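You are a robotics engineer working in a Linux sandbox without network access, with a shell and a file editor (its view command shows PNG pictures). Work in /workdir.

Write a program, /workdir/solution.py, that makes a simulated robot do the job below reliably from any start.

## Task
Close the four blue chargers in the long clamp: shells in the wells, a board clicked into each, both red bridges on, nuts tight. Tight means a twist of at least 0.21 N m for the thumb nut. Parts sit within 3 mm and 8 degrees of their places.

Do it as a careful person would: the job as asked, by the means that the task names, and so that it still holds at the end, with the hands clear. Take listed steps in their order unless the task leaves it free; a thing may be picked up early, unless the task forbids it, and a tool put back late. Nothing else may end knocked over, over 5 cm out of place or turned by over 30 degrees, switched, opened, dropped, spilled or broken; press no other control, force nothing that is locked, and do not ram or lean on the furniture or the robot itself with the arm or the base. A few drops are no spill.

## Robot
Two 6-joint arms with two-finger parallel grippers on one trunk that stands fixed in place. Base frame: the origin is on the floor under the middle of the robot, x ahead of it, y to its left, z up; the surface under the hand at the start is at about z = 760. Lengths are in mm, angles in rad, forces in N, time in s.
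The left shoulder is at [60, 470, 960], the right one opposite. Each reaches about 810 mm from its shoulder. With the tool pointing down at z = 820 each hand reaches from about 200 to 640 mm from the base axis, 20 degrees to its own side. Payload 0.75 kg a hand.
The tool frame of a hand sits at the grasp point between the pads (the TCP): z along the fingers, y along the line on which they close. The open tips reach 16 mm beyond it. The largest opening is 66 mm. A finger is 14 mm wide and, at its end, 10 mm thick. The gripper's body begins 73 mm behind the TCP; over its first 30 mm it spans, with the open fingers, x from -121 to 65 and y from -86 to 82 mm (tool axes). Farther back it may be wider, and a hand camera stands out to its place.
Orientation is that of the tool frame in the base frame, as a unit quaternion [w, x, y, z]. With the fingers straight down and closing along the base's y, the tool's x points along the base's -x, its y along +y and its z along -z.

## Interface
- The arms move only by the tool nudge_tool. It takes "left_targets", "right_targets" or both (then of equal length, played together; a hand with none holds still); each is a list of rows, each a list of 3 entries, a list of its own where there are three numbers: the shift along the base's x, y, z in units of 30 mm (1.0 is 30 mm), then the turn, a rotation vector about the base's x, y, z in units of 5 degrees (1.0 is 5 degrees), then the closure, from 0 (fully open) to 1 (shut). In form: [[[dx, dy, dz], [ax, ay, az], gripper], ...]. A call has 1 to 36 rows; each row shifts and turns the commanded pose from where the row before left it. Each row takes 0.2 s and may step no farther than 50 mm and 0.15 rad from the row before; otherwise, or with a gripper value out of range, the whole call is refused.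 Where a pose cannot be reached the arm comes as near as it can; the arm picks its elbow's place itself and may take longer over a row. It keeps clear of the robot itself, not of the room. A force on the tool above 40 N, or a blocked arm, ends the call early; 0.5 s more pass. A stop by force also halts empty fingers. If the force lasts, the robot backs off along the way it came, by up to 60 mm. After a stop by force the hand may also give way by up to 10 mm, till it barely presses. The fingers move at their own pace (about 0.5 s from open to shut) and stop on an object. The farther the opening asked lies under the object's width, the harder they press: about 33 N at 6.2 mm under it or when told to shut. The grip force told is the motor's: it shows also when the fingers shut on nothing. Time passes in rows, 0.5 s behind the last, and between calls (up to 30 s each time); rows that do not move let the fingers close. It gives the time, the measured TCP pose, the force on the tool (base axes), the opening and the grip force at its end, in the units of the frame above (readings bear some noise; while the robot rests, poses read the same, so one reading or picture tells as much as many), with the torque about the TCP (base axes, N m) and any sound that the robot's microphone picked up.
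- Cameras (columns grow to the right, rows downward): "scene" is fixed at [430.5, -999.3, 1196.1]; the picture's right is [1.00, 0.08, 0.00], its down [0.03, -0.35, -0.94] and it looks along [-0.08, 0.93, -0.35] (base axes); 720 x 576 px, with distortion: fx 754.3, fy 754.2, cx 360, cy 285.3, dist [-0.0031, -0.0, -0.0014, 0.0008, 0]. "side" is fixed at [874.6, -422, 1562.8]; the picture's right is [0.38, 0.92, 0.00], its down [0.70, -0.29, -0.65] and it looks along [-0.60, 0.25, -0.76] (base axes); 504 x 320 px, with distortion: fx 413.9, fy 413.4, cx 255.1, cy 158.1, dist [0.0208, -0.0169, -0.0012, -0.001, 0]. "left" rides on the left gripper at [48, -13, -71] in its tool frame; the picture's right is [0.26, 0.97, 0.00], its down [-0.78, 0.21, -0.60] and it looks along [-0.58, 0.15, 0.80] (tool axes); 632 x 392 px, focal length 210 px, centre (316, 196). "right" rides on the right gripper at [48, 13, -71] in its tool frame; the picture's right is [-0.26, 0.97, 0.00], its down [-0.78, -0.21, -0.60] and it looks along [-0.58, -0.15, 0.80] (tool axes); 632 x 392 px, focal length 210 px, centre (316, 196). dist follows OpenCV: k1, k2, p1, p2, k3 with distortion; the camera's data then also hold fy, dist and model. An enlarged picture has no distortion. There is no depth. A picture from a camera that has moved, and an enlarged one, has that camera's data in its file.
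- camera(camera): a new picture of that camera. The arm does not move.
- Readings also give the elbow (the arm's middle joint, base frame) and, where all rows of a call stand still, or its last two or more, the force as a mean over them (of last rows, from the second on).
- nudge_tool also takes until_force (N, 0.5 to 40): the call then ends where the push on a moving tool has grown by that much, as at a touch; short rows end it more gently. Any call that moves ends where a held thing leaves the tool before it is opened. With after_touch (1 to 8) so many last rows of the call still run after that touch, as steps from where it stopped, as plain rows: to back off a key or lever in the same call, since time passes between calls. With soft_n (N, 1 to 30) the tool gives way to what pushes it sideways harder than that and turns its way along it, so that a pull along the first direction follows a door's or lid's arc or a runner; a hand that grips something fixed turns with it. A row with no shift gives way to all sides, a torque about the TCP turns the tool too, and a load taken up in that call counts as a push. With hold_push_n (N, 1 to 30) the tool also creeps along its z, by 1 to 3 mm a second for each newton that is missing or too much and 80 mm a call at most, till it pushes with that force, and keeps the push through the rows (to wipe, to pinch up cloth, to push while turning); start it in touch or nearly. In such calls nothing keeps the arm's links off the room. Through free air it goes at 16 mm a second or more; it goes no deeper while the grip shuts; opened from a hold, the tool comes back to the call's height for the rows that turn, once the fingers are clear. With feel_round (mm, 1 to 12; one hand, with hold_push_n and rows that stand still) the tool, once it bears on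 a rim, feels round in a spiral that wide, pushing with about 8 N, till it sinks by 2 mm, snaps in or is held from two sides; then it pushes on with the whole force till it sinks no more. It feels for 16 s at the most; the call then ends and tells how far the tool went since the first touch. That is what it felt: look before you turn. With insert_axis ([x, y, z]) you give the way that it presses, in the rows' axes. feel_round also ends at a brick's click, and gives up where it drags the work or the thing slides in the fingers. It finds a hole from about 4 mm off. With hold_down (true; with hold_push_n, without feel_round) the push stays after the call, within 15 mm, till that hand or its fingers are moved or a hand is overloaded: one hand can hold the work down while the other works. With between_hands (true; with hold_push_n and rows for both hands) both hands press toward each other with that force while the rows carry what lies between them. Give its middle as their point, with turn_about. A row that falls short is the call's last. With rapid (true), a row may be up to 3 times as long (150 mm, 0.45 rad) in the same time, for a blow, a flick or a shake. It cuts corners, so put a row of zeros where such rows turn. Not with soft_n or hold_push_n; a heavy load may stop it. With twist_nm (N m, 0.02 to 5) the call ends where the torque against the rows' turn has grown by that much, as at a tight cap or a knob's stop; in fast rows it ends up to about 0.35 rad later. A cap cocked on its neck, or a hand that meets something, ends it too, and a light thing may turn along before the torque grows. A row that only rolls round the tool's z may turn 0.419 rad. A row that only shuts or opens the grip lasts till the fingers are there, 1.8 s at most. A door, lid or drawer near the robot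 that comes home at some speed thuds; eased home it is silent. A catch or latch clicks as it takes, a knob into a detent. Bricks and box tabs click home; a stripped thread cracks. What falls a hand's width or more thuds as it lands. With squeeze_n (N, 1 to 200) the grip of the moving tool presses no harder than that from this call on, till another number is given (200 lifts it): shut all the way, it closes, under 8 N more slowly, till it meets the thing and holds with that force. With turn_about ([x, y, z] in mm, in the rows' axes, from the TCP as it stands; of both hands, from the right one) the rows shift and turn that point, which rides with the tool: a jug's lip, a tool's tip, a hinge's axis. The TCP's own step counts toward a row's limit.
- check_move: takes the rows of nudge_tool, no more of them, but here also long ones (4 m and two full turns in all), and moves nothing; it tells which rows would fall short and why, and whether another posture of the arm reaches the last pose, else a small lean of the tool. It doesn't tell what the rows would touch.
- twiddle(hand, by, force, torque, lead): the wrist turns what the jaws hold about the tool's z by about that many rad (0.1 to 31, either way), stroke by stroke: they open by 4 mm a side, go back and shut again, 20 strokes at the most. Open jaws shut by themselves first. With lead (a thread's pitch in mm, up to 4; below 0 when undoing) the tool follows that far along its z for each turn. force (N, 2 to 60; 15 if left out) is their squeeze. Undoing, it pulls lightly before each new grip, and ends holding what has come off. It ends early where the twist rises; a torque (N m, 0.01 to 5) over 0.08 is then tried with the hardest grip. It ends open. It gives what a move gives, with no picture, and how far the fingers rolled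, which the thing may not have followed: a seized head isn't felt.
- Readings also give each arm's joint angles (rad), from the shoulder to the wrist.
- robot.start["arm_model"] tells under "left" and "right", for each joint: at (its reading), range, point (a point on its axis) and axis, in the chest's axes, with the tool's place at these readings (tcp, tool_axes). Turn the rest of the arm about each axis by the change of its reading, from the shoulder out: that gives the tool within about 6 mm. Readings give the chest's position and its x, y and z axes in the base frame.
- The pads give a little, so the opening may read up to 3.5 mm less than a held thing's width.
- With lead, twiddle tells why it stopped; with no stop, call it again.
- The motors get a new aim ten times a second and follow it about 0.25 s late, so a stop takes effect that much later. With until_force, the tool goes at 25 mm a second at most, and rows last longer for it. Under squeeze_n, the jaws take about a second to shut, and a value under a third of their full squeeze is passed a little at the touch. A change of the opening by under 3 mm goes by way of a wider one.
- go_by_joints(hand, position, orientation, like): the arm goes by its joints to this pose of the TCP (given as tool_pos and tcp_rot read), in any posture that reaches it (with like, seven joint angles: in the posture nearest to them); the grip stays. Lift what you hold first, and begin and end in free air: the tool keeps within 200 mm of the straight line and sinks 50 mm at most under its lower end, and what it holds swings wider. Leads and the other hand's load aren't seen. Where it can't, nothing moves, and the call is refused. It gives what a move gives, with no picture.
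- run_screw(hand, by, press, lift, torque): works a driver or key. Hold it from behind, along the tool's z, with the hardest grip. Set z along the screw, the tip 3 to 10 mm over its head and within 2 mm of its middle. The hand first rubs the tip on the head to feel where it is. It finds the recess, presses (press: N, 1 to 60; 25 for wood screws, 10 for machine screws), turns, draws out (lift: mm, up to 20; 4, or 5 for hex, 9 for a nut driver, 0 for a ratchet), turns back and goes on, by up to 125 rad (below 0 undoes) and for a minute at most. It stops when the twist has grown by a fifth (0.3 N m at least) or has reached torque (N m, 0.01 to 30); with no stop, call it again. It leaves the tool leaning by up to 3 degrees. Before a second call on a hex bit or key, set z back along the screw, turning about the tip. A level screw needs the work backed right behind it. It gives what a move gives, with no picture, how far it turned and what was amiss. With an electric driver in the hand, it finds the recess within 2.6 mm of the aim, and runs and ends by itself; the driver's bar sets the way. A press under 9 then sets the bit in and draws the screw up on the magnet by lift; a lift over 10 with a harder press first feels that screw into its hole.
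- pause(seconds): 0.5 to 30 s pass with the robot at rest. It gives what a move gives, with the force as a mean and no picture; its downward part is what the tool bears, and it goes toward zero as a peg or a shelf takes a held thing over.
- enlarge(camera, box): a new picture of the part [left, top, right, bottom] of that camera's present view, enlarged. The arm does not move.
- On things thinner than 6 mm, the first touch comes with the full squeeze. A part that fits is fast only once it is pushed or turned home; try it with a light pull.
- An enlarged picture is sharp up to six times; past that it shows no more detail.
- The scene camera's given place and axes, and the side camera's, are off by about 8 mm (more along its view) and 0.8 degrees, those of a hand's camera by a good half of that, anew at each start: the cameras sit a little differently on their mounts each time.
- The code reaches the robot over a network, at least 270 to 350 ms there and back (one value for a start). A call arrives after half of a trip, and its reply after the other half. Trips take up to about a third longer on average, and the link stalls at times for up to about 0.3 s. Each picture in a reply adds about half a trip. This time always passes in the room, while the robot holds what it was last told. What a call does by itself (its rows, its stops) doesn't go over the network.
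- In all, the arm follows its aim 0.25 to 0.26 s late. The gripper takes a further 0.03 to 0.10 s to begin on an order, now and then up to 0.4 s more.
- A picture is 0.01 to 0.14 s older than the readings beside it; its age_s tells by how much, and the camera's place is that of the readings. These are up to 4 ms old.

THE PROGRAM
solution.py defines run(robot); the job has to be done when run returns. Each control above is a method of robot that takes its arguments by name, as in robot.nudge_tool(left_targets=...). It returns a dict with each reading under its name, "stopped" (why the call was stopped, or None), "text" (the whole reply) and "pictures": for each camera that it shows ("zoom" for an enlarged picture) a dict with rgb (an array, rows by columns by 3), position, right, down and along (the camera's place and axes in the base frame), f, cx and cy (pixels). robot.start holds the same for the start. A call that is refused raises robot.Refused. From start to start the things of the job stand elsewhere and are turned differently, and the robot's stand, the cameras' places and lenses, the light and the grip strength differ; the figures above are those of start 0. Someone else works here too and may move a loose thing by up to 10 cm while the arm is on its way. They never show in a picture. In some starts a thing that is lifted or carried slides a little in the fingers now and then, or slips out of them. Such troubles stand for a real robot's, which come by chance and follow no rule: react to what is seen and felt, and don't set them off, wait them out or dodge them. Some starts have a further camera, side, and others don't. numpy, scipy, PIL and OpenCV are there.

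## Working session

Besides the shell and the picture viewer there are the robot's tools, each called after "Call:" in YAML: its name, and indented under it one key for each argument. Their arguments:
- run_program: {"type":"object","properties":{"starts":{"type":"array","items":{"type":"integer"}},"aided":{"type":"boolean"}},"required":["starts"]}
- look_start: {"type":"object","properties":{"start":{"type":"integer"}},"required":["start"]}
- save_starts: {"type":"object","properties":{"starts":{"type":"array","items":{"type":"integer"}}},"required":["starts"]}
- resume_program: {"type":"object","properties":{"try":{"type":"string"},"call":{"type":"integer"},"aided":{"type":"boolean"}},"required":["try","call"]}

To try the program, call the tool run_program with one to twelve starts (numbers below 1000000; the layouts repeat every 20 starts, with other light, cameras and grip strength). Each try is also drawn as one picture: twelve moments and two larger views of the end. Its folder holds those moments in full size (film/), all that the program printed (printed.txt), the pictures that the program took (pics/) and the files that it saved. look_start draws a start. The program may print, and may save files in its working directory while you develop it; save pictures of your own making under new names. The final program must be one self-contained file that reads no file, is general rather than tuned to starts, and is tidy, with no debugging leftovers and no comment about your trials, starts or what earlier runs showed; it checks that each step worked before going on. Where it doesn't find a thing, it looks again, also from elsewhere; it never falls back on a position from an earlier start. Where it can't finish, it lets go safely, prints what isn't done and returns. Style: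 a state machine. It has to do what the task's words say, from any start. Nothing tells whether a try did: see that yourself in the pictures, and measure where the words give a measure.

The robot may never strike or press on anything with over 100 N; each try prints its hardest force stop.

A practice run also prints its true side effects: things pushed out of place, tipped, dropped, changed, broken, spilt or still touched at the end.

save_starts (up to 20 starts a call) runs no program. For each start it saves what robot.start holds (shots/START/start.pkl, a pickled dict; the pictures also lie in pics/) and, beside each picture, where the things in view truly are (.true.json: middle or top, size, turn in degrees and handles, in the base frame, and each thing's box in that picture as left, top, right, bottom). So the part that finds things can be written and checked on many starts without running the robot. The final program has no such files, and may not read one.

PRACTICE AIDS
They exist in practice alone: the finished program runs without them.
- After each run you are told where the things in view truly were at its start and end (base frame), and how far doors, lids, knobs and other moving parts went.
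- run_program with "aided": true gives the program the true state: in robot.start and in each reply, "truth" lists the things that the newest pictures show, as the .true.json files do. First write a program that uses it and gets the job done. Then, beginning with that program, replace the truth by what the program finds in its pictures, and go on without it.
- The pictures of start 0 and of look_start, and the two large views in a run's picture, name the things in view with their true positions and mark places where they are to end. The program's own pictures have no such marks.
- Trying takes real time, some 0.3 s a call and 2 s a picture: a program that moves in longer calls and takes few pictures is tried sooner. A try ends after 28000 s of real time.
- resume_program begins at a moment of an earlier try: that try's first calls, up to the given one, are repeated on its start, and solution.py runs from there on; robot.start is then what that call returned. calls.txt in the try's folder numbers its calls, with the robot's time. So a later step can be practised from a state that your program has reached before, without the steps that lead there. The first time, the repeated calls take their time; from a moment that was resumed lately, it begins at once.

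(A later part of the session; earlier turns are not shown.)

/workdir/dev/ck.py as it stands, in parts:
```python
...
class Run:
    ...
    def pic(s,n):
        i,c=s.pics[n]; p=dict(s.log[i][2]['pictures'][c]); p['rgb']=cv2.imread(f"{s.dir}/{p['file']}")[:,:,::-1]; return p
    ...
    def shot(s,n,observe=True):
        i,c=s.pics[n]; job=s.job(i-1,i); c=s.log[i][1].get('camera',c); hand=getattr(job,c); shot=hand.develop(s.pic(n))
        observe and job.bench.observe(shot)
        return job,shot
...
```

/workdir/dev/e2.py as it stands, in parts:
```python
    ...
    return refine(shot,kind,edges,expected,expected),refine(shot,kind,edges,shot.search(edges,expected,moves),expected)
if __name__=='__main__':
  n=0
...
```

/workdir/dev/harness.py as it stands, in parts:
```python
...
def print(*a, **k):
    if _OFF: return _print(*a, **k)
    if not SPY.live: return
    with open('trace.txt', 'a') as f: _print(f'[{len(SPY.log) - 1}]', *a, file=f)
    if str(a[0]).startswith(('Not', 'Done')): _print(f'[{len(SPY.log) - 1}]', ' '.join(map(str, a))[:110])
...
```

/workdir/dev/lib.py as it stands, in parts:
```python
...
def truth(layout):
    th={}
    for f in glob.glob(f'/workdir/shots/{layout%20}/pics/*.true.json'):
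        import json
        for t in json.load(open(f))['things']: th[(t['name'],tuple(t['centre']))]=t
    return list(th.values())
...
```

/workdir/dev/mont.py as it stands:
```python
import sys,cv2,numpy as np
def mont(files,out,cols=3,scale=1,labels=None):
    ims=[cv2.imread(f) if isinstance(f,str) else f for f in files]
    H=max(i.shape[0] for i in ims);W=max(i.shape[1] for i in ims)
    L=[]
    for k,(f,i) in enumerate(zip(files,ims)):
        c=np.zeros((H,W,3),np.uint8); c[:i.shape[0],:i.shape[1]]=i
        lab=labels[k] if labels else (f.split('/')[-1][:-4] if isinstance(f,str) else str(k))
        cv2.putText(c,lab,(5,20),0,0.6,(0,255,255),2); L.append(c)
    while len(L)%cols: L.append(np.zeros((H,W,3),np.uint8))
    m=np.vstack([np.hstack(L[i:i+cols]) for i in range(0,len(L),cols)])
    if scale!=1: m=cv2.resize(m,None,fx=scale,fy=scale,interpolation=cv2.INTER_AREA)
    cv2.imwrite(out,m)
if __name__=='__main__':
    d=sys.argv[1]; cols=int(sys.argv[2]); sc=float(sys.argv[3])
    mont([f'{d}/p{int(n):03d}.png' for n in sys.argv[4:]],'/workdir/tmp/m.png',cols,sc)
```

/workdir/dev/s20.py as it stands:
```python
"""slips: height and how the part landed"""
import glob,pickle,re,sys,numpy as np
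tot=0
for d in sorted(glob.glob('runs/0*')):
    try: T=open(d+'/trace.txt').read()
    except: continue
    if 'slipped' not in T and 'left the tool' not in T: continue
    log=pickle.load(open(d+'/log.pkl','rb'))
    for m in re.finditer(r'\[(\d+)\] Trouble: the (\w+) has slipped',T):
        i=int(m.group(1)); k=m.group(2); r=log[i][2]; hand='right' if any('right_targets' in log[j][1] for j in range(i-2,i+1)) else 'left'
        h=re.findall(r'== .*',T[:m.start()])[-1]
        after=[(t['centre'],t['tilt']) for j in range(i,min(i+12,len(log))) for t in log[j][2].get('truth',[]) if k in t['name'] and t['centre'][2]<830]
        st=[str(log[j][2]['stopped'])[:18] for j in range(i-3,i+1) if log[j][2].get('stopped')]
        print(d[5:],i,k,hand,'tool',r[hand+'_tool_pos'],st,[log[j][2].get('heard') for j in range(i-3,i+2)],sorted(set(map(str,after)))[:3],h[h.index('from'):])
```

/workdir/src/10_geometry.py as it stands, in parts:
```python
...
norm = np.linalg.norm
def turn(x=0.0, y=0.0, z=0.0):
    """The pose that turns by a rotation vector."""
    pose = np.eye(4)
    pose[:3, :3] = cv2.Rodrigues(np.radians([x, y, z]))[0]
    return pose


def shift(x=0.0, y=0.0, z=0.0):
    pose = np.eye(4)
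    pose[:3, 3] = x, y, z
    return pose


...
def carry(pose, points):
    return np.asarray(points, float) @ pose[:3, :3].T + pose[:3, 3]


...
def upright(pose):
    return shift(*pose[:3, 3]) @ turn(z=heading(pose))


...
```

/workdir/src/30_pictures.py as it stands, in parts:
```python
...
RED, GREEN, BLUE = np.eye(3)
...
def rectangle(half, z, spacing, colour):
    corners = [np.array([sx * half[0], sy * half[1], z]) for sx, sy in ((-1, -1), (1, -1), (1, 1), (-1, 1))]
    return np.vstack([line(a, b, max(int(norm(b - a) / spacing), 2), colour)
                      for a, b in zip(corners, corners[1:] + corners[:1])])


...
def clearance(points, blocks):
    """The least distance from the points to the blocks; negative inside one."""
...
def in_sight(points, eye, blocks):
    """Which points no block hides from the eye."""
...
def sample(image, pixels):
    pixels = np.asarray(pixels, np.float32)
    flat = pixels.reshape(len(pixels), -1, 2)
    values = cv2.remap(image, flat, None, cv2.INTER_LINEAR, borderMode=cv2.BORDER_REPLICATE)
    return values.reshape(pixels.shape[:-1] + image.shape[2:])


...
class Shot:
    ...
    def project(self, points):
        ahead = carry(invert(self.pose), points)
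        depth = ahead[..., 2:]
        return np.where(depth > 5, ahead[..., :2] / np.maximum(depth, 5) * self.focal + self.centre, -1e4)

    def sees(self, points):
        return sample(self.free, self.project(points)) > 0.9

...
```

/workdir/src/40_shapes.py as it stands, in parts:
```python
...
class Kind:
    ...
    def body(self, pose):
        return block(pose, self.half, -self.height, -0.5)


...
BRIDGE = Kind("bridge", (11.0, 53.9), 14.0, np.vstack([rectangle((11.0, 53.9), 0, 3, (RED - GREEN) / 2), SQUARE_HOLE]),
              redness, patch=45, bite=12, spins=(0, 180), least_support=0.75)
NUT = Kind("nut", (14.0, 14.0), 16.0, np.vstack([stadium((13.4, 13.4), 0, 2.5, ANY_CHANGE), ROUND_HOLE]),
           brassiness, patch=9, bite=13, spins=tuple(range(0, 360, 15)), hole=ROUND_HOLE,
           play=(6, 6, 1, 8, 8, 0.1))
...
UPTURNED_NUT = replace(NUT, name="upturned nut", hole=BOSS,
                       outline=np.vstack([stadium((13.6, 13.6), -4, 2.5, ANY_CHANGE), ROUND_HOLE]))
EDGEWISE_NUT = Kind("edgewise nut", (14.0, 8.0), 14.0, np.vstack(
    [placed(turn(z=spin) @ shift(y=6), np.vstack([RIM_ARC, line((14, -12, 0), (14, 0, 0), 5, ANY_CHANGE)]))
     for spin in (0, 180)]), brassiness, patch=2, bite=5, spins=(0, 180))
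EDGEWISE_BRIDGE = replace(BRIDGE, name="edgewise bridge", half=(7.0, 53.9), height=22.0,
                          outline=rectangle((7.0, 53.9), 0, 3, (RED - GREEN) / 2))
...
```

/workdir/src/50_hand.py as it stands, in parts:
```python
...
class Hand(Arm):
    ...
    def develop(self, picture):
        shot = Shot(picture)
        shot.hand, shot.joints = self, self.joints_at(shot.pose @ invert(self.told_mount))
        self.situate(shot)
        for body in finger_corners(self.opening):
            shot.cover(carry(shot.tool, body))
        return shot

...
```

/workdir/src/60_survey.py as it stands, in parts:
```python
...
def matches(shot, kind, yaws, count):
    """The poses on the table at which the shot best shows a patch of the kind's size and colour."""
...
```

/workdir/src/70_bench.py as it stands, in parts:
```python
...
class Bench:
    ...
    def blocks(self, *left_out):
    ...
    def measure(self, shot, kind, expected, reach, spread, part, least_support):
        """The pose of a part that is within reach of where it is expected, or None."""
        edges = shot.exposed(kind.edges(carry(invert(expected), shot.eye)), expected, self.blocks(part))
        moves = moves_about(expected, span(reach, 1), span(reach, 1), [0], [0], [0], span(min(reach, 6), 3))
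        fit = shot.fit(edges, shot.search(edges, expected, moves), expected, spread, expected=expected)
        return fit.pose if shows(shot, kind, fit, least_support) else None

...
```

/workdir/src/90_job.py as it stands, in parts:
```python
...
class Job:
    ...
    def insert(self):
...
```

```bash
cd /workdir; python3 dev/mont.py runs/038_start227 3 0.8 1 5 6 7 8 54 55 56 57; cat > dev/e14.py <<'E'
import sys; sys.path.insert(0,'/workdir/dev')
from lib import *
for l in range(20):
    T=truth(l)
    print(l,[ (t['name'][:6],[round(c) for c in t['centre'][:2]]) for t in T if any(k in t['name'] for k in ('nut','bridge'))], [(t['name'],[round(c) for c in t['centre']],t['size']) for t in T if 'mat' in t['name']])
print({t['name'] for t in T})
E
python3 dev/e14.py
```

```text
0 [('red br', [536, -129]), ('red br', [313, 6]), ('thumb ', [383, -379]), ('thumb ', [390, -282])] []
1 [('red br', [243, 211]), ('red br', [325, -285]), ('thumb ', [235, -54]), ('thumb ', [260, -115])] []
2 [('red br', [324, 134]), ('red br', [337, -71]), ('thumb ', [377, -201]), ('thumb ', [511, -71])] []
3 [('red br', [353, 136]), ('red br', [351, -371]), ('thumb ', [480, -133]), ('thumb ', [467, -233])] []
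4 [('red br', [317, 66]), ('red br', [349, -181]), ('thumb ', [563, -124]), ('thumb ', [375, -412])] []
5 [('red br', [287, 108]), ('red br', [284, -188]), ('thumb ', [316, -101]), ('thumb ', [256, -260])] []
6 [('red br', [391, 133]), ('red br', [372, -27]), ('thumb ', [432, -288]), ('thumb ', [371, -297])] []
7 [('red br', [355, 53]), ('red br', [351, -132]), ('thumb ', [534, -51]), ('thumb ', [390, -235])] []
8 [('red br', [365, 189]), ('red br', [501, -126]), ('thumb ', [293, -226]), ('thumb ', [322, -390])] []
9 [('red br', [445, 350]), ('red br', [337, 266]), ('thumb ', [297, -64]), ('thumb ', [377, -208])] []
10 [('red br', [273, 130]), ('red br', [296, -165]), ('thumb ', [288, -384]), ('thumb ', [504, -207])] []
11 [('red br', [289, 123]), ('red br', [286, -135]), ('thumb ', [480, -164]), ('thumb ', [295, -336])] []
12 [('red br', [331, -9]), ('red br', [340, -194]), ('thumb ', [302, -388]), ('thumb ', [364, -403])] []
13 [('red br', [270, 142]), ('red br', [271, -31]), ('thumb ', [471, -99]), ('thumb ', [332, -245])] []
14 [('red br', [349, 261]), ('red br', [297, -271]), ('thumb ', [405, -115]), ('thumb ', [311, -329])] []
15 [('red br', [264, 83]), ('red br', [368, 209]), ('thumb ', [305, -396]), ('thumb ', [286, -63])] []
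16 [('red br', [283, -53]), ('red br', [322, -158]), ('thumb ', [270, -230]), ('thumb ', [460, -271])] []
17 [('red br', [292, -168]), ('red br', [276, 12]), ('thumb ', [474, -91]), ('thumb ', [308, -262])] []
18 [('red br', [271, 100]), ('red br', [258, -128]), ('thumb ', [320, -158]), ('thumb ', [260, -329])] []
19 [('red br', [374, 341]), ('red br', [293, 6]), ('thumb ', [327, -219]), ('thumb ', [356, -354])] []
{'red bridge', 'thumb nut', 'blue shell', 'test button', 'grey kit tray', 'tester power button', 'usb test plug', 'tested board'}
```

View /workdir/tmp/m.png

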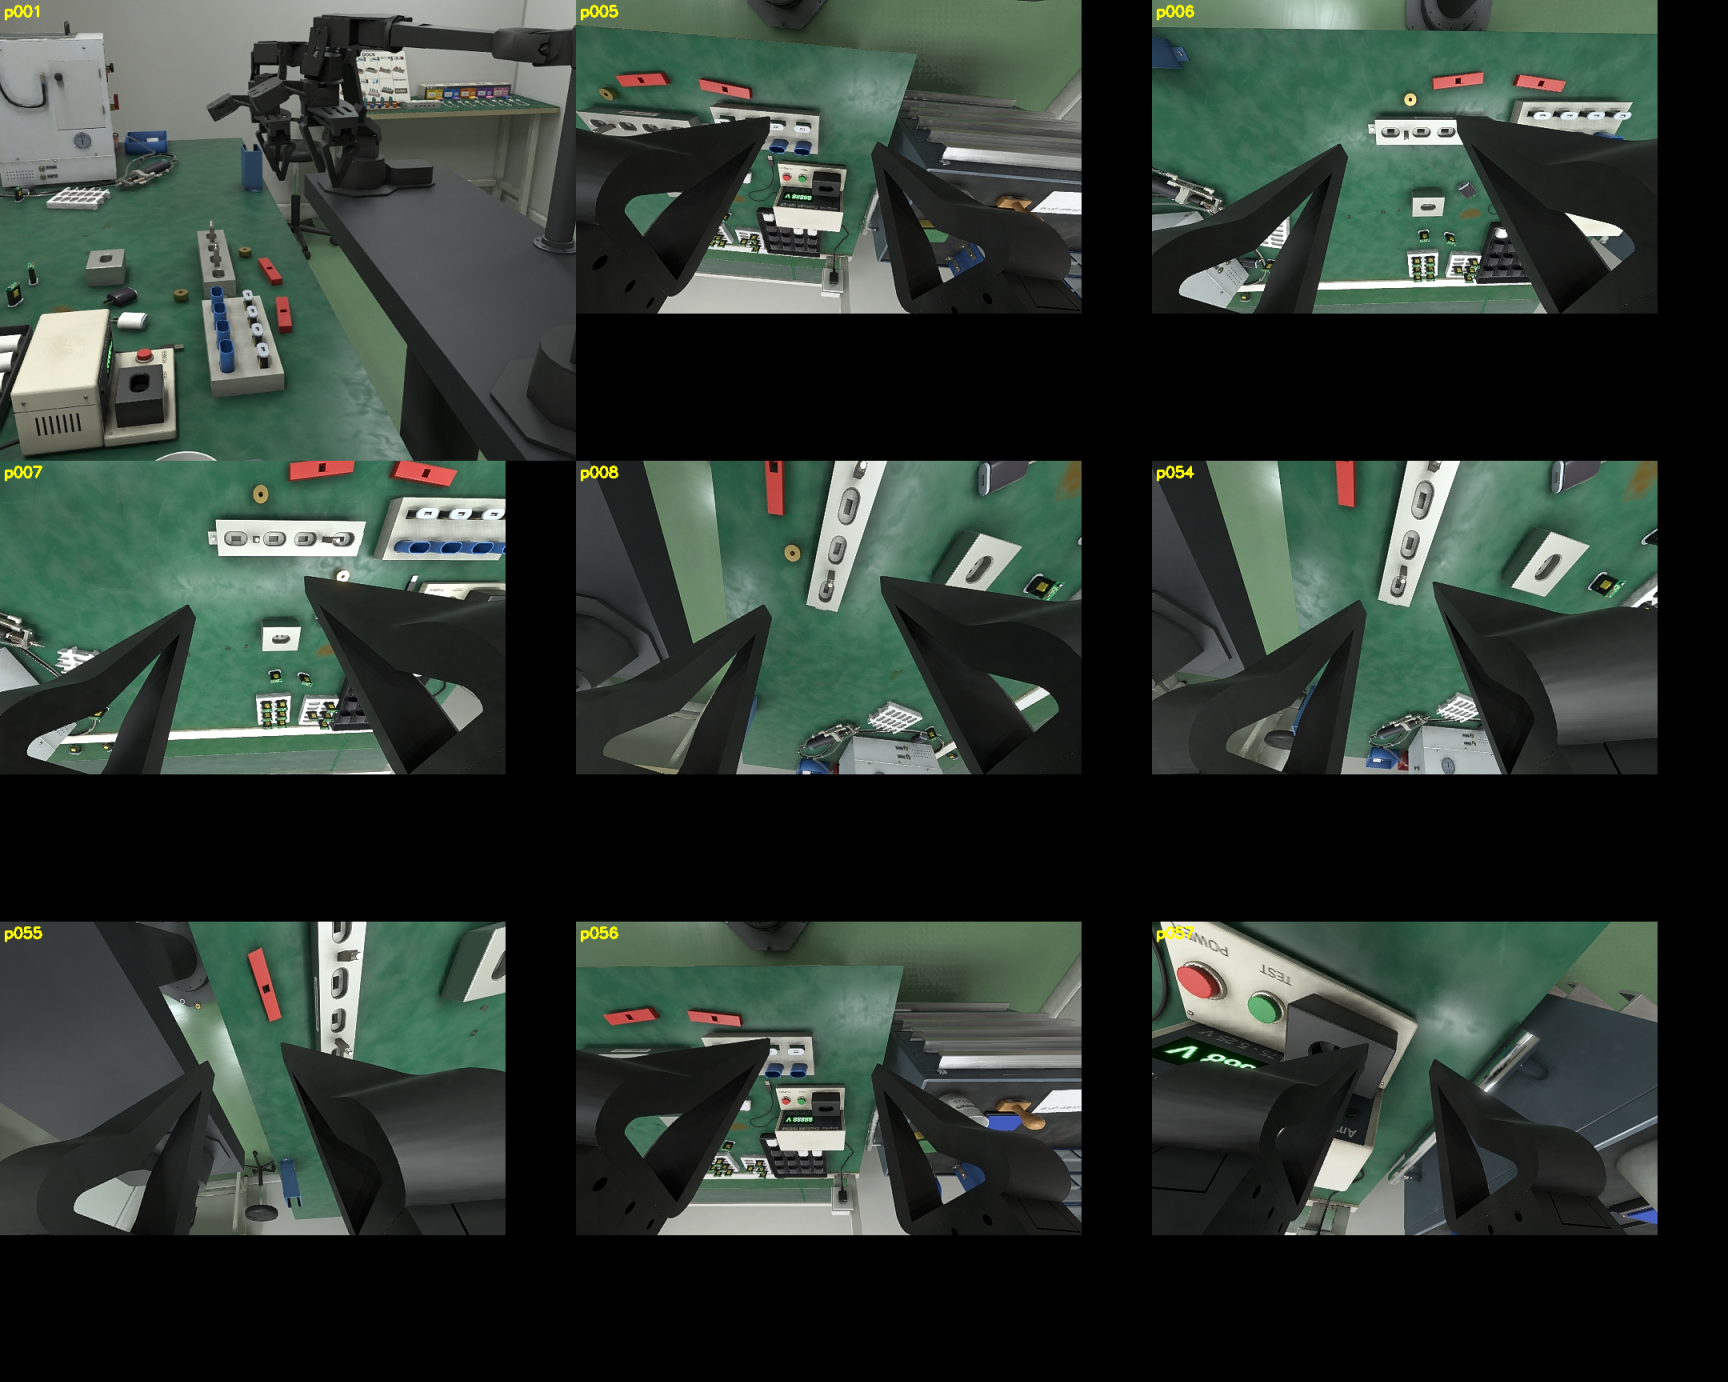

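```bash
cd /workdir; cat > dev/e15.py <<'E'
"""mat share round true and false candidates"""
import sys; sys.path.insert(0,'/workdir/dev')
from ck import *
import itertools
def share(bench,shot,kind,pose):
    ring=carry(shift(z=-kind.height)@upright(pose),np.vstack([rectangle(np.add(kind.half,m),0,4,RED)[:,:3] for m in (8,16)]))
    ring=ring[shot.sees(ring)&in_sight(ring,shot.eye,bench.blocks()+[kind.body(pose)])]
    if len(ring)==0: return (0,0,0)
    c=sample(shot.rgb,shot.project(ring))+1
    return (len(ring),np.mean((c[:,1]>1.2*c[:,0])&(c[:,1]>c[:,2])),np.mean((c[:,1]>1.08*c[:,0])&(c[:,1]>c[:,2])))
def cands(bench,shot,kind,least=.7):
    circular = kind.half[0] == kind.half[1]
    yaws, spread = ([0], [6, 6, 1, 6, 6, 0.1]) if circular else (np.arange(-90, 90, 7.5), [8, 8, 1, 1, 1, 6])
    guesses = sorted(range(-75, 91, 15), key=abs) if kind is EDGEWISE_NUT else [0]
    for patch in matches(shot, kind, yaws, 4):
        if clearance([patch[:3, 3]], bench.blocks()) <= 8.5: continue
        for guess in guesses:
            pose = bench.measure(shot, kind, patch @ turn(z=guess), 8, spread, None, least)
            if pose is not None and clearance([pose[:3, 3]], bench.blocks()) > 8.5:
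                yield pose,shot.last.support; break
if __name__=='__main__':
  for name in sys.argv[2:]:
    R=Run(name); lay=int(name.split('start')[1])%20; T0=truth(lay)
    first=min(k[0] for k in R.points)
    nums=[n for n,(i,c) in R.pics.items() if c in('left','right') and i>0 and (i<=first or sys.argv[1]=='all')]
    for n in nums:
        i,c=R.pics[n]
        if i<=first:
            job=R.job(first,i); hand=getattr(job,c); shot=hand.develop(R.pic(n))
        else: job,shot=R.shot(n)
        if shot.hand.load: continue
        b=job.bench; b.parts=[p for p in b.parts if p.carrier is not None]
        T=R.log[i][2].get('truth') or T0
        for kind in (BRIDGE,NUT,UPTURNED_NUT,EDGEWISE_NUT,EDGEWISE_BRIDGE):
            for pose,s in cands(b,shot,kind):
                d=min([(norm(np.subtract(t['centre'][:2],pose[:2,3])),t.get('tilt',0)) for t in T if kind.name.split()[-1] in t['name']],default=(999,0))
                k,a,c2=share(b,shot,kind,pose)
                print(name,n,kind.name.replace(' ','_'),int(d[0]<25),d[1],*pose[:2,3].round(),f'{s:.2f} {norm(shot.eye-pose[:3,3]):.0f} {k} {a:.2f} {c2:.2f}',flush=True)
E
(timeout 550 python3 dev/e15.py all 038_start227 > tmp/e15a.txt 2>&1 &) ; timeout 550 python3 dev/e15.py first $(ls runs | grep -E '^03[346]_' ) > tmp/e15b.txt 2>&1; wc -l tmp/e15?.txt; tail -3 tmp/e15?.txt
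```

```text
  163 tmp/e15a.txt
  263 tmp/e15b.txt
  426 totaltail: option used in invalid context -- 3
```

```bash
cd /workdir; cat tmp/e15a.txt tmp/e15b.txt > tmp/e15.txt; echo TRUE with low share; awk '$4==1 && $12<0.85' tmp/e15.txt; echo FALSE; awk '$4==0' tmp/e15.txt | sort -k12 -n -r | head -40; awk '$4==0' tmp/e15.txt | wc -l;  awk '$4==1' tmp/e15.txt | wc -l
```

```text
TRUE with low share
038_start227 5 bridge 1 0 358.0 49.0 0.95 467 166 0.83 0.83
038_start227 27 bridge 1 0 352.0 -133.0 0.94 297 166 0.78 0.84
038_start227 28 bridge 1 0 352.0 -133.0 0.95 329 166 0.78 0.84
038_start227 56 bridge 1 0 358.0 48.0 0.94 468 166 0.83 0.83
038_start227 77 bridge 1 0 363.0 47.0 0.94 477 166 0.83 0.83
038_start227 85 bridge 1 0 366.0 47.0 0.96 272 66 0.55 0.55
033_start162 5 bridge 1 0 323.0 132.0 0.87 405 172 0.80 0.82
033_start162 6 bridge 1 0 324.0 131.0 0.96 555 166 0.80 0.80
033_start169 5 bridge 1 0 428.0 337.0 0.94 411 172 0.70 0.80
034_start180 6 bridge 1 0 529.0 -123.0 0.88 470 106 0.81 0.81
034_start180 7 bridge 1 0 527.0 -126.0 0.84 403 121 0.25 0.71
034_start183 8 bridge 1 0 351.0 -390.0 0.74 393 71 0.06 0.72
034_start185 5 bridge 1 0 284.0 107.0 0.96 412 166 0.80 0.81
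034_start187 5 bridge 1 0 361.0 52.0 0.96 452 166 0.83 0.84
034_start191 5 bridge 1 0 284.0 -133.0 1.00 575 123 0.82 0.83
034_start193 5 bridge 1 0 270.0 -33.0 1.00 502 164 0.84 0.84
034_start196 6 bridge 1 0 286.0 -52.0 1.00 449 156 0.76 0.78
034_start199 5 bridge 1 0 295.0 6.0 1.00 479 166 0.84 0.84
034_start199 6 bridge 1 0 295.0 7.0 1.00 475 166 0.84 0.84
036_start200 6 bridge 1 0 529.0 -123.0 0.81 461 135 0.68 0.75
036_start200 7 bridge 1 0 527.0 -126.0 0.80 395 106 0.45 0.84
036_start211 5 bridge 1 0 286.0 -132.0 0.99 572 135 0.81 0.81
036_start213 5 bridge 1 0 271.0 -32.0 0.98 489 163 0.83 0.84
FALSE
038_start227 99 nut 0 0 496.0 0.0 0.76 429 93 1.00 1.00
038_start227 47 edgewise_nut 0 180 247.0 -609.0 0.70 388 82 0.94 1.00
038_start227 39 upturned_nut 0 0 310.0 -299.0 1.00 114 84 1.00 1.00
038_start227 20 upturned_nut 0 0 312.0 -298.0 1.00 113 85 1.00 1.00
033_start169 5 nut 0 0 309.0 -104.0 1.00 552 88 1.00 1.00
033_start165 5 nut 0 0 290.0 -128.0 1.00 566 88 1.00 1.00
038_start227 46 edgewise_nut 0 180 247.0 -602.0 0.72 391 82 0.88 0.98
033_start169 6 edgewise_bridge 0 0 331.0 239.0 0.70 639 96 0.98 0.98
038_start227 47 edgewise_nut 0 180 247.0 -636.0 0.86 410 83 0.88 0.96
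038_start227 45 edgewise_nut 0 180 243.0 -564.0 0.73 344 83 0.87 0.96
038_start227 99 edgewise_nut 0 0 500.0 3.0 0.75 429 86 0.94 0.95
038_start227 106 edgewise_nut 0 0 507.0 7.0 0.78 415 45 0.93 0.93
038_start227 84 edgewise_nut 0 0 567.0 158.0 0.76 142 49 0.84 0.90
033_start165 5 edgewise_nut 0 0 290.0 -124.0 0.75 564 84 0.90 0.90
033_start161 8 edgewise_nut 0 0 629.0 -273.0 0.73 363 47 0.85 0.85
038_start227 71 edgewise_nut 0 0 456.0 449.0 0.74 413 92 0.67 0.84
038_start227 83 edgewise_nut 0 0 554.0 114.0 0.74 393 84 0.82 0.83
034_start199 5 edgewise_nut 0 0 600.0 455.0 0.76 536 57 0.79 0.82
033_start166 5 edgewise_nut 0 0 598.0 224.0 0.71 515 84 0.77 0.81
038_start227 106 edgewise_bridge 0 0 352.0 91.0 0.73 391 5 0.80 0.80
036_start203 5 edgewise_nut 0 0 589.0 258.0 0.74 505 88 0.35 0.80
034_start197 5 edgewise_nut 0 0 631.0 85.0 0.71 561 82 0.70 0.80
034_start183 5 edgewise_nut 0 0 601.0 259.0 0.81 516 84 0.33 0.80
034_start183 5 edgewise_nut 0 0 564.0 255.0 0.74 491 87 0.39 0.80
034_start180 5 edgewise_nut 0 0 642.0 232.0 0.71 544 87 0.31 0.79
038_start227 83 edgewise_nut 0 0 205.0 437.0 0.72 505 68 0.76 0.78
034_start180 5 edgewise_nut 0 0 586.0 230.0 0.71 507 87 0.34 0.78
038_start227 90 edgewise_nut 0 0 204.0 437.0 0.97 503 67 0.75 0.76
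036_start216 5 edgewise_nut 0 0 504.0 192.0 0.73 454 84 0.75 0.76
036_start213 5 edgewise_nut 0 0 640.0 28.0 0.77 590 78 0.65 0.76
038_start227 89 edgewise_nut 0 0 434.0 448.0 0.70 398 83 0.59 0.75
034_start183 6 upturned_nut 0 0 652.0 -40.0 0.74 544 56 0.73 0.75
034_start180 5 edgewise_nut 0 0 617.0 232.0 0.81 527 87 0.26 0.75
034_start187 5 edgewise_nut 0 0 551.0 132.0 0.73 498 60 0.67 0.73
033_start161 5 edgewise_nut 0 0 644.0 77.0 0.75 584 84 0.69 0.73
034_start199 5 edgewise_nut 0 0 635.0 138.0 0.77 560 88 0.64 0.72
033_start162 5 edgewise_nut 0 0 601.0 400.0 0.84 510 87 0.48 0.71
036_start215 5 edgewise_nut 0 0 606.0 244.0 0.79 525 87 0.45 0.70
034_start196 6 edgewise_nut 0 0 617.0 -200.0 0.78 483 84 0.64 0.70
034_start180 8 bridge 0 0 520.0 -102.0 0.73 320 105 0.21 0.70
94
331
```

```bash
cd /workdir; python3 dev/s20.py | cut -c1-260; cat runs/037_start184/trace.txt | cut -c1-200 | head -40; grep -h DROP runs/038_*/trace.txt | cut -c1-100 | awk '{print $3,$4,$5}' | tr '\n' ';'
```

```text
022_start111 578 bridge left tool [393.7, -15.8, 817.1] ['stopped in row 9 ('] [None, None, None, None, None] [] from (281 121 775) to tray (0 -60 14)
022_start115 747 nut right tool [408.6, -343.5, 888.1] ['stopped in row 3 ('] [None, None, None, None, None] [] from (411 -347 855) to clamp (0 -65 59)
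022_start116 478 bridge right tool [409.3, -264.3, 889.3] ['stopped in row 10 '] [None, None, None, None, None] [] from (278 -57 774) to clamp (0 65 43)
022_start116 614 nut right tool [410.9, -268.2, 890.4] ['stopped in row 3 ('] [None, None, None, None, None] [] from (414 -266 861) to clamp (0 65 59)
022_start117 888 nut right tool [412.6, -296.5, 887.0] ['stopped in row 3 ('] [None, None, None, None, None] [] from (416 -295 858) to clamp (0 -65 59)
026_start156 203 bridge right tool [287.8, -56.3, 906.8] ['stopped in row 10 '] [None, None, None, None, None] ['([263.0, -34.0, 771.0], 90)', '([322.0, -158.0, 767.0], 0)', '([322.0, -159.0, 767.0], 0)'] from (276 -52 775) to clamp (0 65 43)
034_start184 921 nut right tool [558.3, -127.9, 903.4] ['stopped in row 9 ('] [None, None, None, None, None] ['([584.0, -160.0, 768.0], 180)'] from (562 -117 776) to None (290 -200 776)
034_start187 937 bridge right tool [351.6, 43.5, 908.7] ['stopped in row 10 '] [None, None, None, None, None] ['([353.0, 47.0, 767.0], 0)'] from (357 44 775) to clamp (0 -65 43)
034_start187 1005 nut right tool [395.1, -233.3, 900.7] ['stopped in row 9 ('] [None, None, None, None, None] ['([384.0, -242.0, 768.0], 0)', '([534.0, -51.0, 768.0], 0)'] from (388 -244 776) to clamp (0 65 59)
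[922]  > search
[942] Trouble: no nut was found within reach.
[942]  > search
[961] Trouble: no nut was found within reach.
[961]  > give_up
[962]  > finish
[963] Not done: 1 x nut.
nut (5, 90,;nut (63, 0,;nut (42, 90,;nut (19, 180,;nut (22, 180,;nut (19, 180,;bridge (81, 0,;bridge (55, 180,;bridge (55, 0,;nut (5, 90,;nut (15, 180,;nut (24, 0,;nut (60, 0,;nut (13, 180,;nut (15, 180,;bridge (119, 180,;bridge (17, 180,;bridge None ;nut (14, 180,;nut (20, 180,;nut (310, 180,;nut (15, 180,;nut (56, 0,;nut (16, 180,;nut (9, 90,;nut (29, 0,;nut (15, 180,;bridge (83, 0,;bridge (89, 0,;bridge (93, 0,;nut (25, 0,;nut (7, 90,;nut (4, 90,;nut (21, 180,;nut (23, 180,;nut (24, 0,;bridge (52, 180,;bridge (35, 0,;bridge (42, 0,;nut (25, 0,;nut (27, 0,;nut (26, 0,;nut (15, 180,;nut (26, 0,;nut (19, 180,;bridge (132, 0,;bridge (26, 90,;bridge (118, 0,;
```

```bash
cd /workdir; grep -h "confirm.*edgewise" runs/038_start2{20,22,33,36,37}/trace.txt | cut -c1-140; grep -h "load" runs/038_start2{20,22,33,36,37}/trace.txt | awk '{print $5,$4,$NF}' | sort | uniq -c | sort -k2 | head -20; sed -n 27,36p runs/038_start220/trace.txt | cut -c1-250; awk '$3 ~ /edgewise/ && $9<320' tmp/e15.txt
```

```text
[38]    confirm p14 edgewise nut True s0.84/42 moved (-1.0 0.2 -0.0 0.2 0.0 -0.8) at (284.5 -215.7 774.0) 
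[69]    confirm p16 edgewise nut True s0.83/42 moved (0.5 -1.0 -0.4 1.0 0.1 0.3) at (310.0 -301.4 773.6) 
[163]    confirm p30 edgewise nut True s0.70/42 moved (-0.3 0.9 -0.1 0.1 0.0 -1.0) at (283.1 -220.0 773.8) 
[40]    confirm p14 edgewise nut True s0.92/42 moved (-0.1 0.7 -0.0 0.1 0.0 -0.2) at (328.8 -316.8 774.0) 
[66]    confirm p16 edgewise nut True s0.82/42 moved (1.2 -0.0 0.0 0.5 0.3 0.1) at (311.1 -300.3 774.0) 
[285]    confirm p43 edgewise nut True s0.91/42 moved (-0.2 0.9 -0.1 0.1 0.0 -0.6) at (307.2 -355.1 773.9) 
[306]    confirm p45 edgewise nut True s0.81/42 moved (-0.1 -2.9 0.8 1.5 0.1 -0.7) at (309.2 -303.2 774.8) 
[75]    confirm p23 edgewise nut True s0.80/42 moved (-0.8 -0.2 -0.1 0.1 0.0 0.1) at (287.8 -337.3 773.9) 
[100]    confirm p25 edgewise nut True s0.74/42 moved (-1.2 0.0 -0.5 0.9 0.3 0.1) at (308.3 -280.5 773.5) 
[161]    confirm p34 edgewise nut True s0.79/42 moved (-0.0 0.5 -0.1 0.1 0.0 0.4) at (309.2 -418.1 773.8) 
[187]    confirm p36 edgewise nut True s0.78/42 moved (0.7 -0.3 -0.6 1.2 0.5 -0.8) at (310.3 -280.5 773.4) 
[310]    confirm p56 edgewise bridge True s1.00/71 moved (-0.0 -0.4 0.9 -0.1 -0.2 -0.3) at (303.3 -355.3 783.6) 
[332]    confirm p58 edgewise bridge True s1.00/77 moved (-0.5 -0.9 1.9 1.8 0.8 -0.2) at (310.3 -340.3 783.9) 
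      1 s0.70/37 True w26.6
      1 s0.72/37 True w27.0
      1 s0.76/36 True w26.0
      1 s0.78/51 True w26.7
      1 s0.81/37 True w26.6
      1 s0.81/52 True w26.6
      1 s0.84/37 True w26.3
      1 s0.85/51 True w26.5
      1 s0.86/53 True w26.4
      1 s0.87/52 True w26.4
      1 s0.88/54 True w26.3
      1 s0.88/54 True w26.5
      1 s0.89/51 True w26.6
      1 s0.89/51 True w26.7
      1 s0.89/54 True w26.7
      1 s0.94/51 True w26.4
      1 s0.94/72 True w14.6
      1 s0.95/51 True w26.9
[154] DROP nut (42, 90, [292.0, -222.0, 774.0], -153.0)
[154] Trouble: dropped for practice.
[161] == 11 edgewise nut right cost 0 tilt 0 along 0 from (284 -221 774) to None (310 -300 774)
[163]    confirm p30 edgewise nut True s0.70/42 moved (-0.3 0.9 -0.1 0.1 0.0 -1.0) at (283.1 -220.0 773.8) 
[171]    lower n8 met=False [0.4 0.4 z16.2 F4] [0.4 0.5 z12.5 F2] [-0.4 -0.6 z9.5 F3] [-0.9 -1.0 z6.5 F3] [-0.3 -0.1 z5.9 F2] [0.0 -0.1 z3.2 F3] [0.4 0.4 z0.3 F3]
[175]    heard thud
[175] Trouble: the right arm was stopped: stopped in row 14 (right hand): the held thing left the tool; the commanded pose is now the measured one.
[175] Trouble: the edgewise nut has slipped out of the fingers.
[182] == 11 nut right cost 0 tilt 0 along 0 from (297 -248 776) to clamp (0 -65 59)
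[184]    confirm p34 nut True s1.00/52 moved (-0.1 -0.3 -0.3 -1.0 -0.2 0.0) at (296.7 -247.9 775.6) 
038_start227 27 edgewise_nut 0 180 350.0 -143.0 0.76 292 83 0.48 0.64
038_start227 61 edgewise_nut 0 0 571.0 219.0 0.77 242 60 0.18 0.23
038_start227 78 edgewise_nut 1 0 546.0 -51.0 0.72 304 76 0.99 0.99
038_start227 79 edgewise_nut 1 0 545.0 -51.0 0.76 302 75 0.99 1.00
038_start227 84 edgewise_nut 0 0 567.0 158.0 0.76 142 49 0.84 0.90
038_start227 106 edgewise_nut 0 0 531.0 285.0 0.78 303 92 0.41 0.41
038_start227 106 edgewise_nut 0 0 532.0 338.0 0.71 307 92 0.36 0.60
038_start227 106 edgewise_nut 0 0 590.0 255.0 0.75 314 92 0.24 0.39
036_start203 8 edgewise_nut 1 0 470.0 -235.0 0.72 291 90 0.93 0.93
```

```bash
cd /workdir; awk '$3=="nut" && $4==0' tmp/e15.txt; awk '$3=="bridge" && $4==0' tmp/e15.txt;  awk '$3=="nut" && $4==1 && $12<0.95' tmp/e15.txt; grep "was stopped" runs/03[0-7]*/trace.txt | cut -c1-200; echo; cat runs/03[3-6]*/trace.txt | grep Trouble | sed 's/^\[[0-9]*\] //; s/[0-9.]\+/N/g' | sort | uniq -c | sort -rn
```

```text
038_start227 56 nut 0 0 634.0 156.0 0.75 558 87 0.34 0.34
038_start227 99 nut 0 0 496.0 0.0 0.76 429 93 1.00 1.00
033_start165 5 nut 0 0 290.0 -128.0 1.00 566 88 1.00 1.00
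033_start169 5 nut 0 0 309.0 -104.0 1.00 552 88 1.00 1.00
034_start187 5 nut 0 0 636.0 167.0 0.71 542 87 0.13 0.17
036_start203 5 nut 0 0 652.0 137.0 0.70 569 87 0.47 0.48
038_start227 87 bridge 0 0 362.0 24.0 0.74 316 55 0.64 0.65
034_start180 8 bridge 0 0 520.0 -102.0 0.73 320 105 0.21 0.70
033_start178 8 nut 1 0 262.0 -327.0 1.00 388 90 0.53 0.93
034_start187 5 nut 1 0 393.0 -232.0 1.00 653 70 0.94 0.94
034_start196 8 nut 1 0 464.0 -269.0 1.00 319 74 0.89 0.93
runs/031_start165/trace.txt:[310] Trouble: the right arm was stopped: stopped in row 1 (right hand): the force on the tool passed its limit at 40 N (the readings are from after the stop); the commande
runs/034_start184/trace.txt:[921] Trouble: the right arm was stopped: stopped in row 9 (right hand): the held thing left the tool; the commanded pose is now the measured one.
runs/034_start187/trace.txt:[937] Trouble: the right arm was stopped: stopped in row 10 (right hand): the held thing left the tool; the commanded pose is now the measured one.
runs/034_start187/trace.txt:[1005] Trouble: the right arm was stopped: stopped in row 9 (right hand): the held thing left the tool; the commanded pose is now the measured one.

    122 Trouble: the shell stopped N mm over its seatN
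     53 Trouble: a board popped under the load, so the nut was slackenedN
     27 Trouble: the board stopped N mm over its seatN
     25 Trouble: a board is not clicked homeN
      9 Trouble: the fingers sank too far down the shellN
      6 Trouble: the fingers sank too far down the boardN
      3 Trouble: the right arm was stopped: stopped in row N (right hand): the held thing left the tool; the commanded pose is now the measured oneN
      2 Trouble: the nut is not yet tightN
      2 Trouble: the nut is not seen in its seatN
      2 Trouble: the nut has slipped out of the fingersN
      2 Trouble: no nut was found within reachN
      1 Trouble: the nut lies askew in the fingersN
      1 Trouble: the fingers sank too far down the bridgeN
      1 Trouble: the bridge stopped N mm over its seatN
      1 Trouble: the bridge is not where it wasN
      1 Trouble: the bridge has slipped out of the fingersN
```

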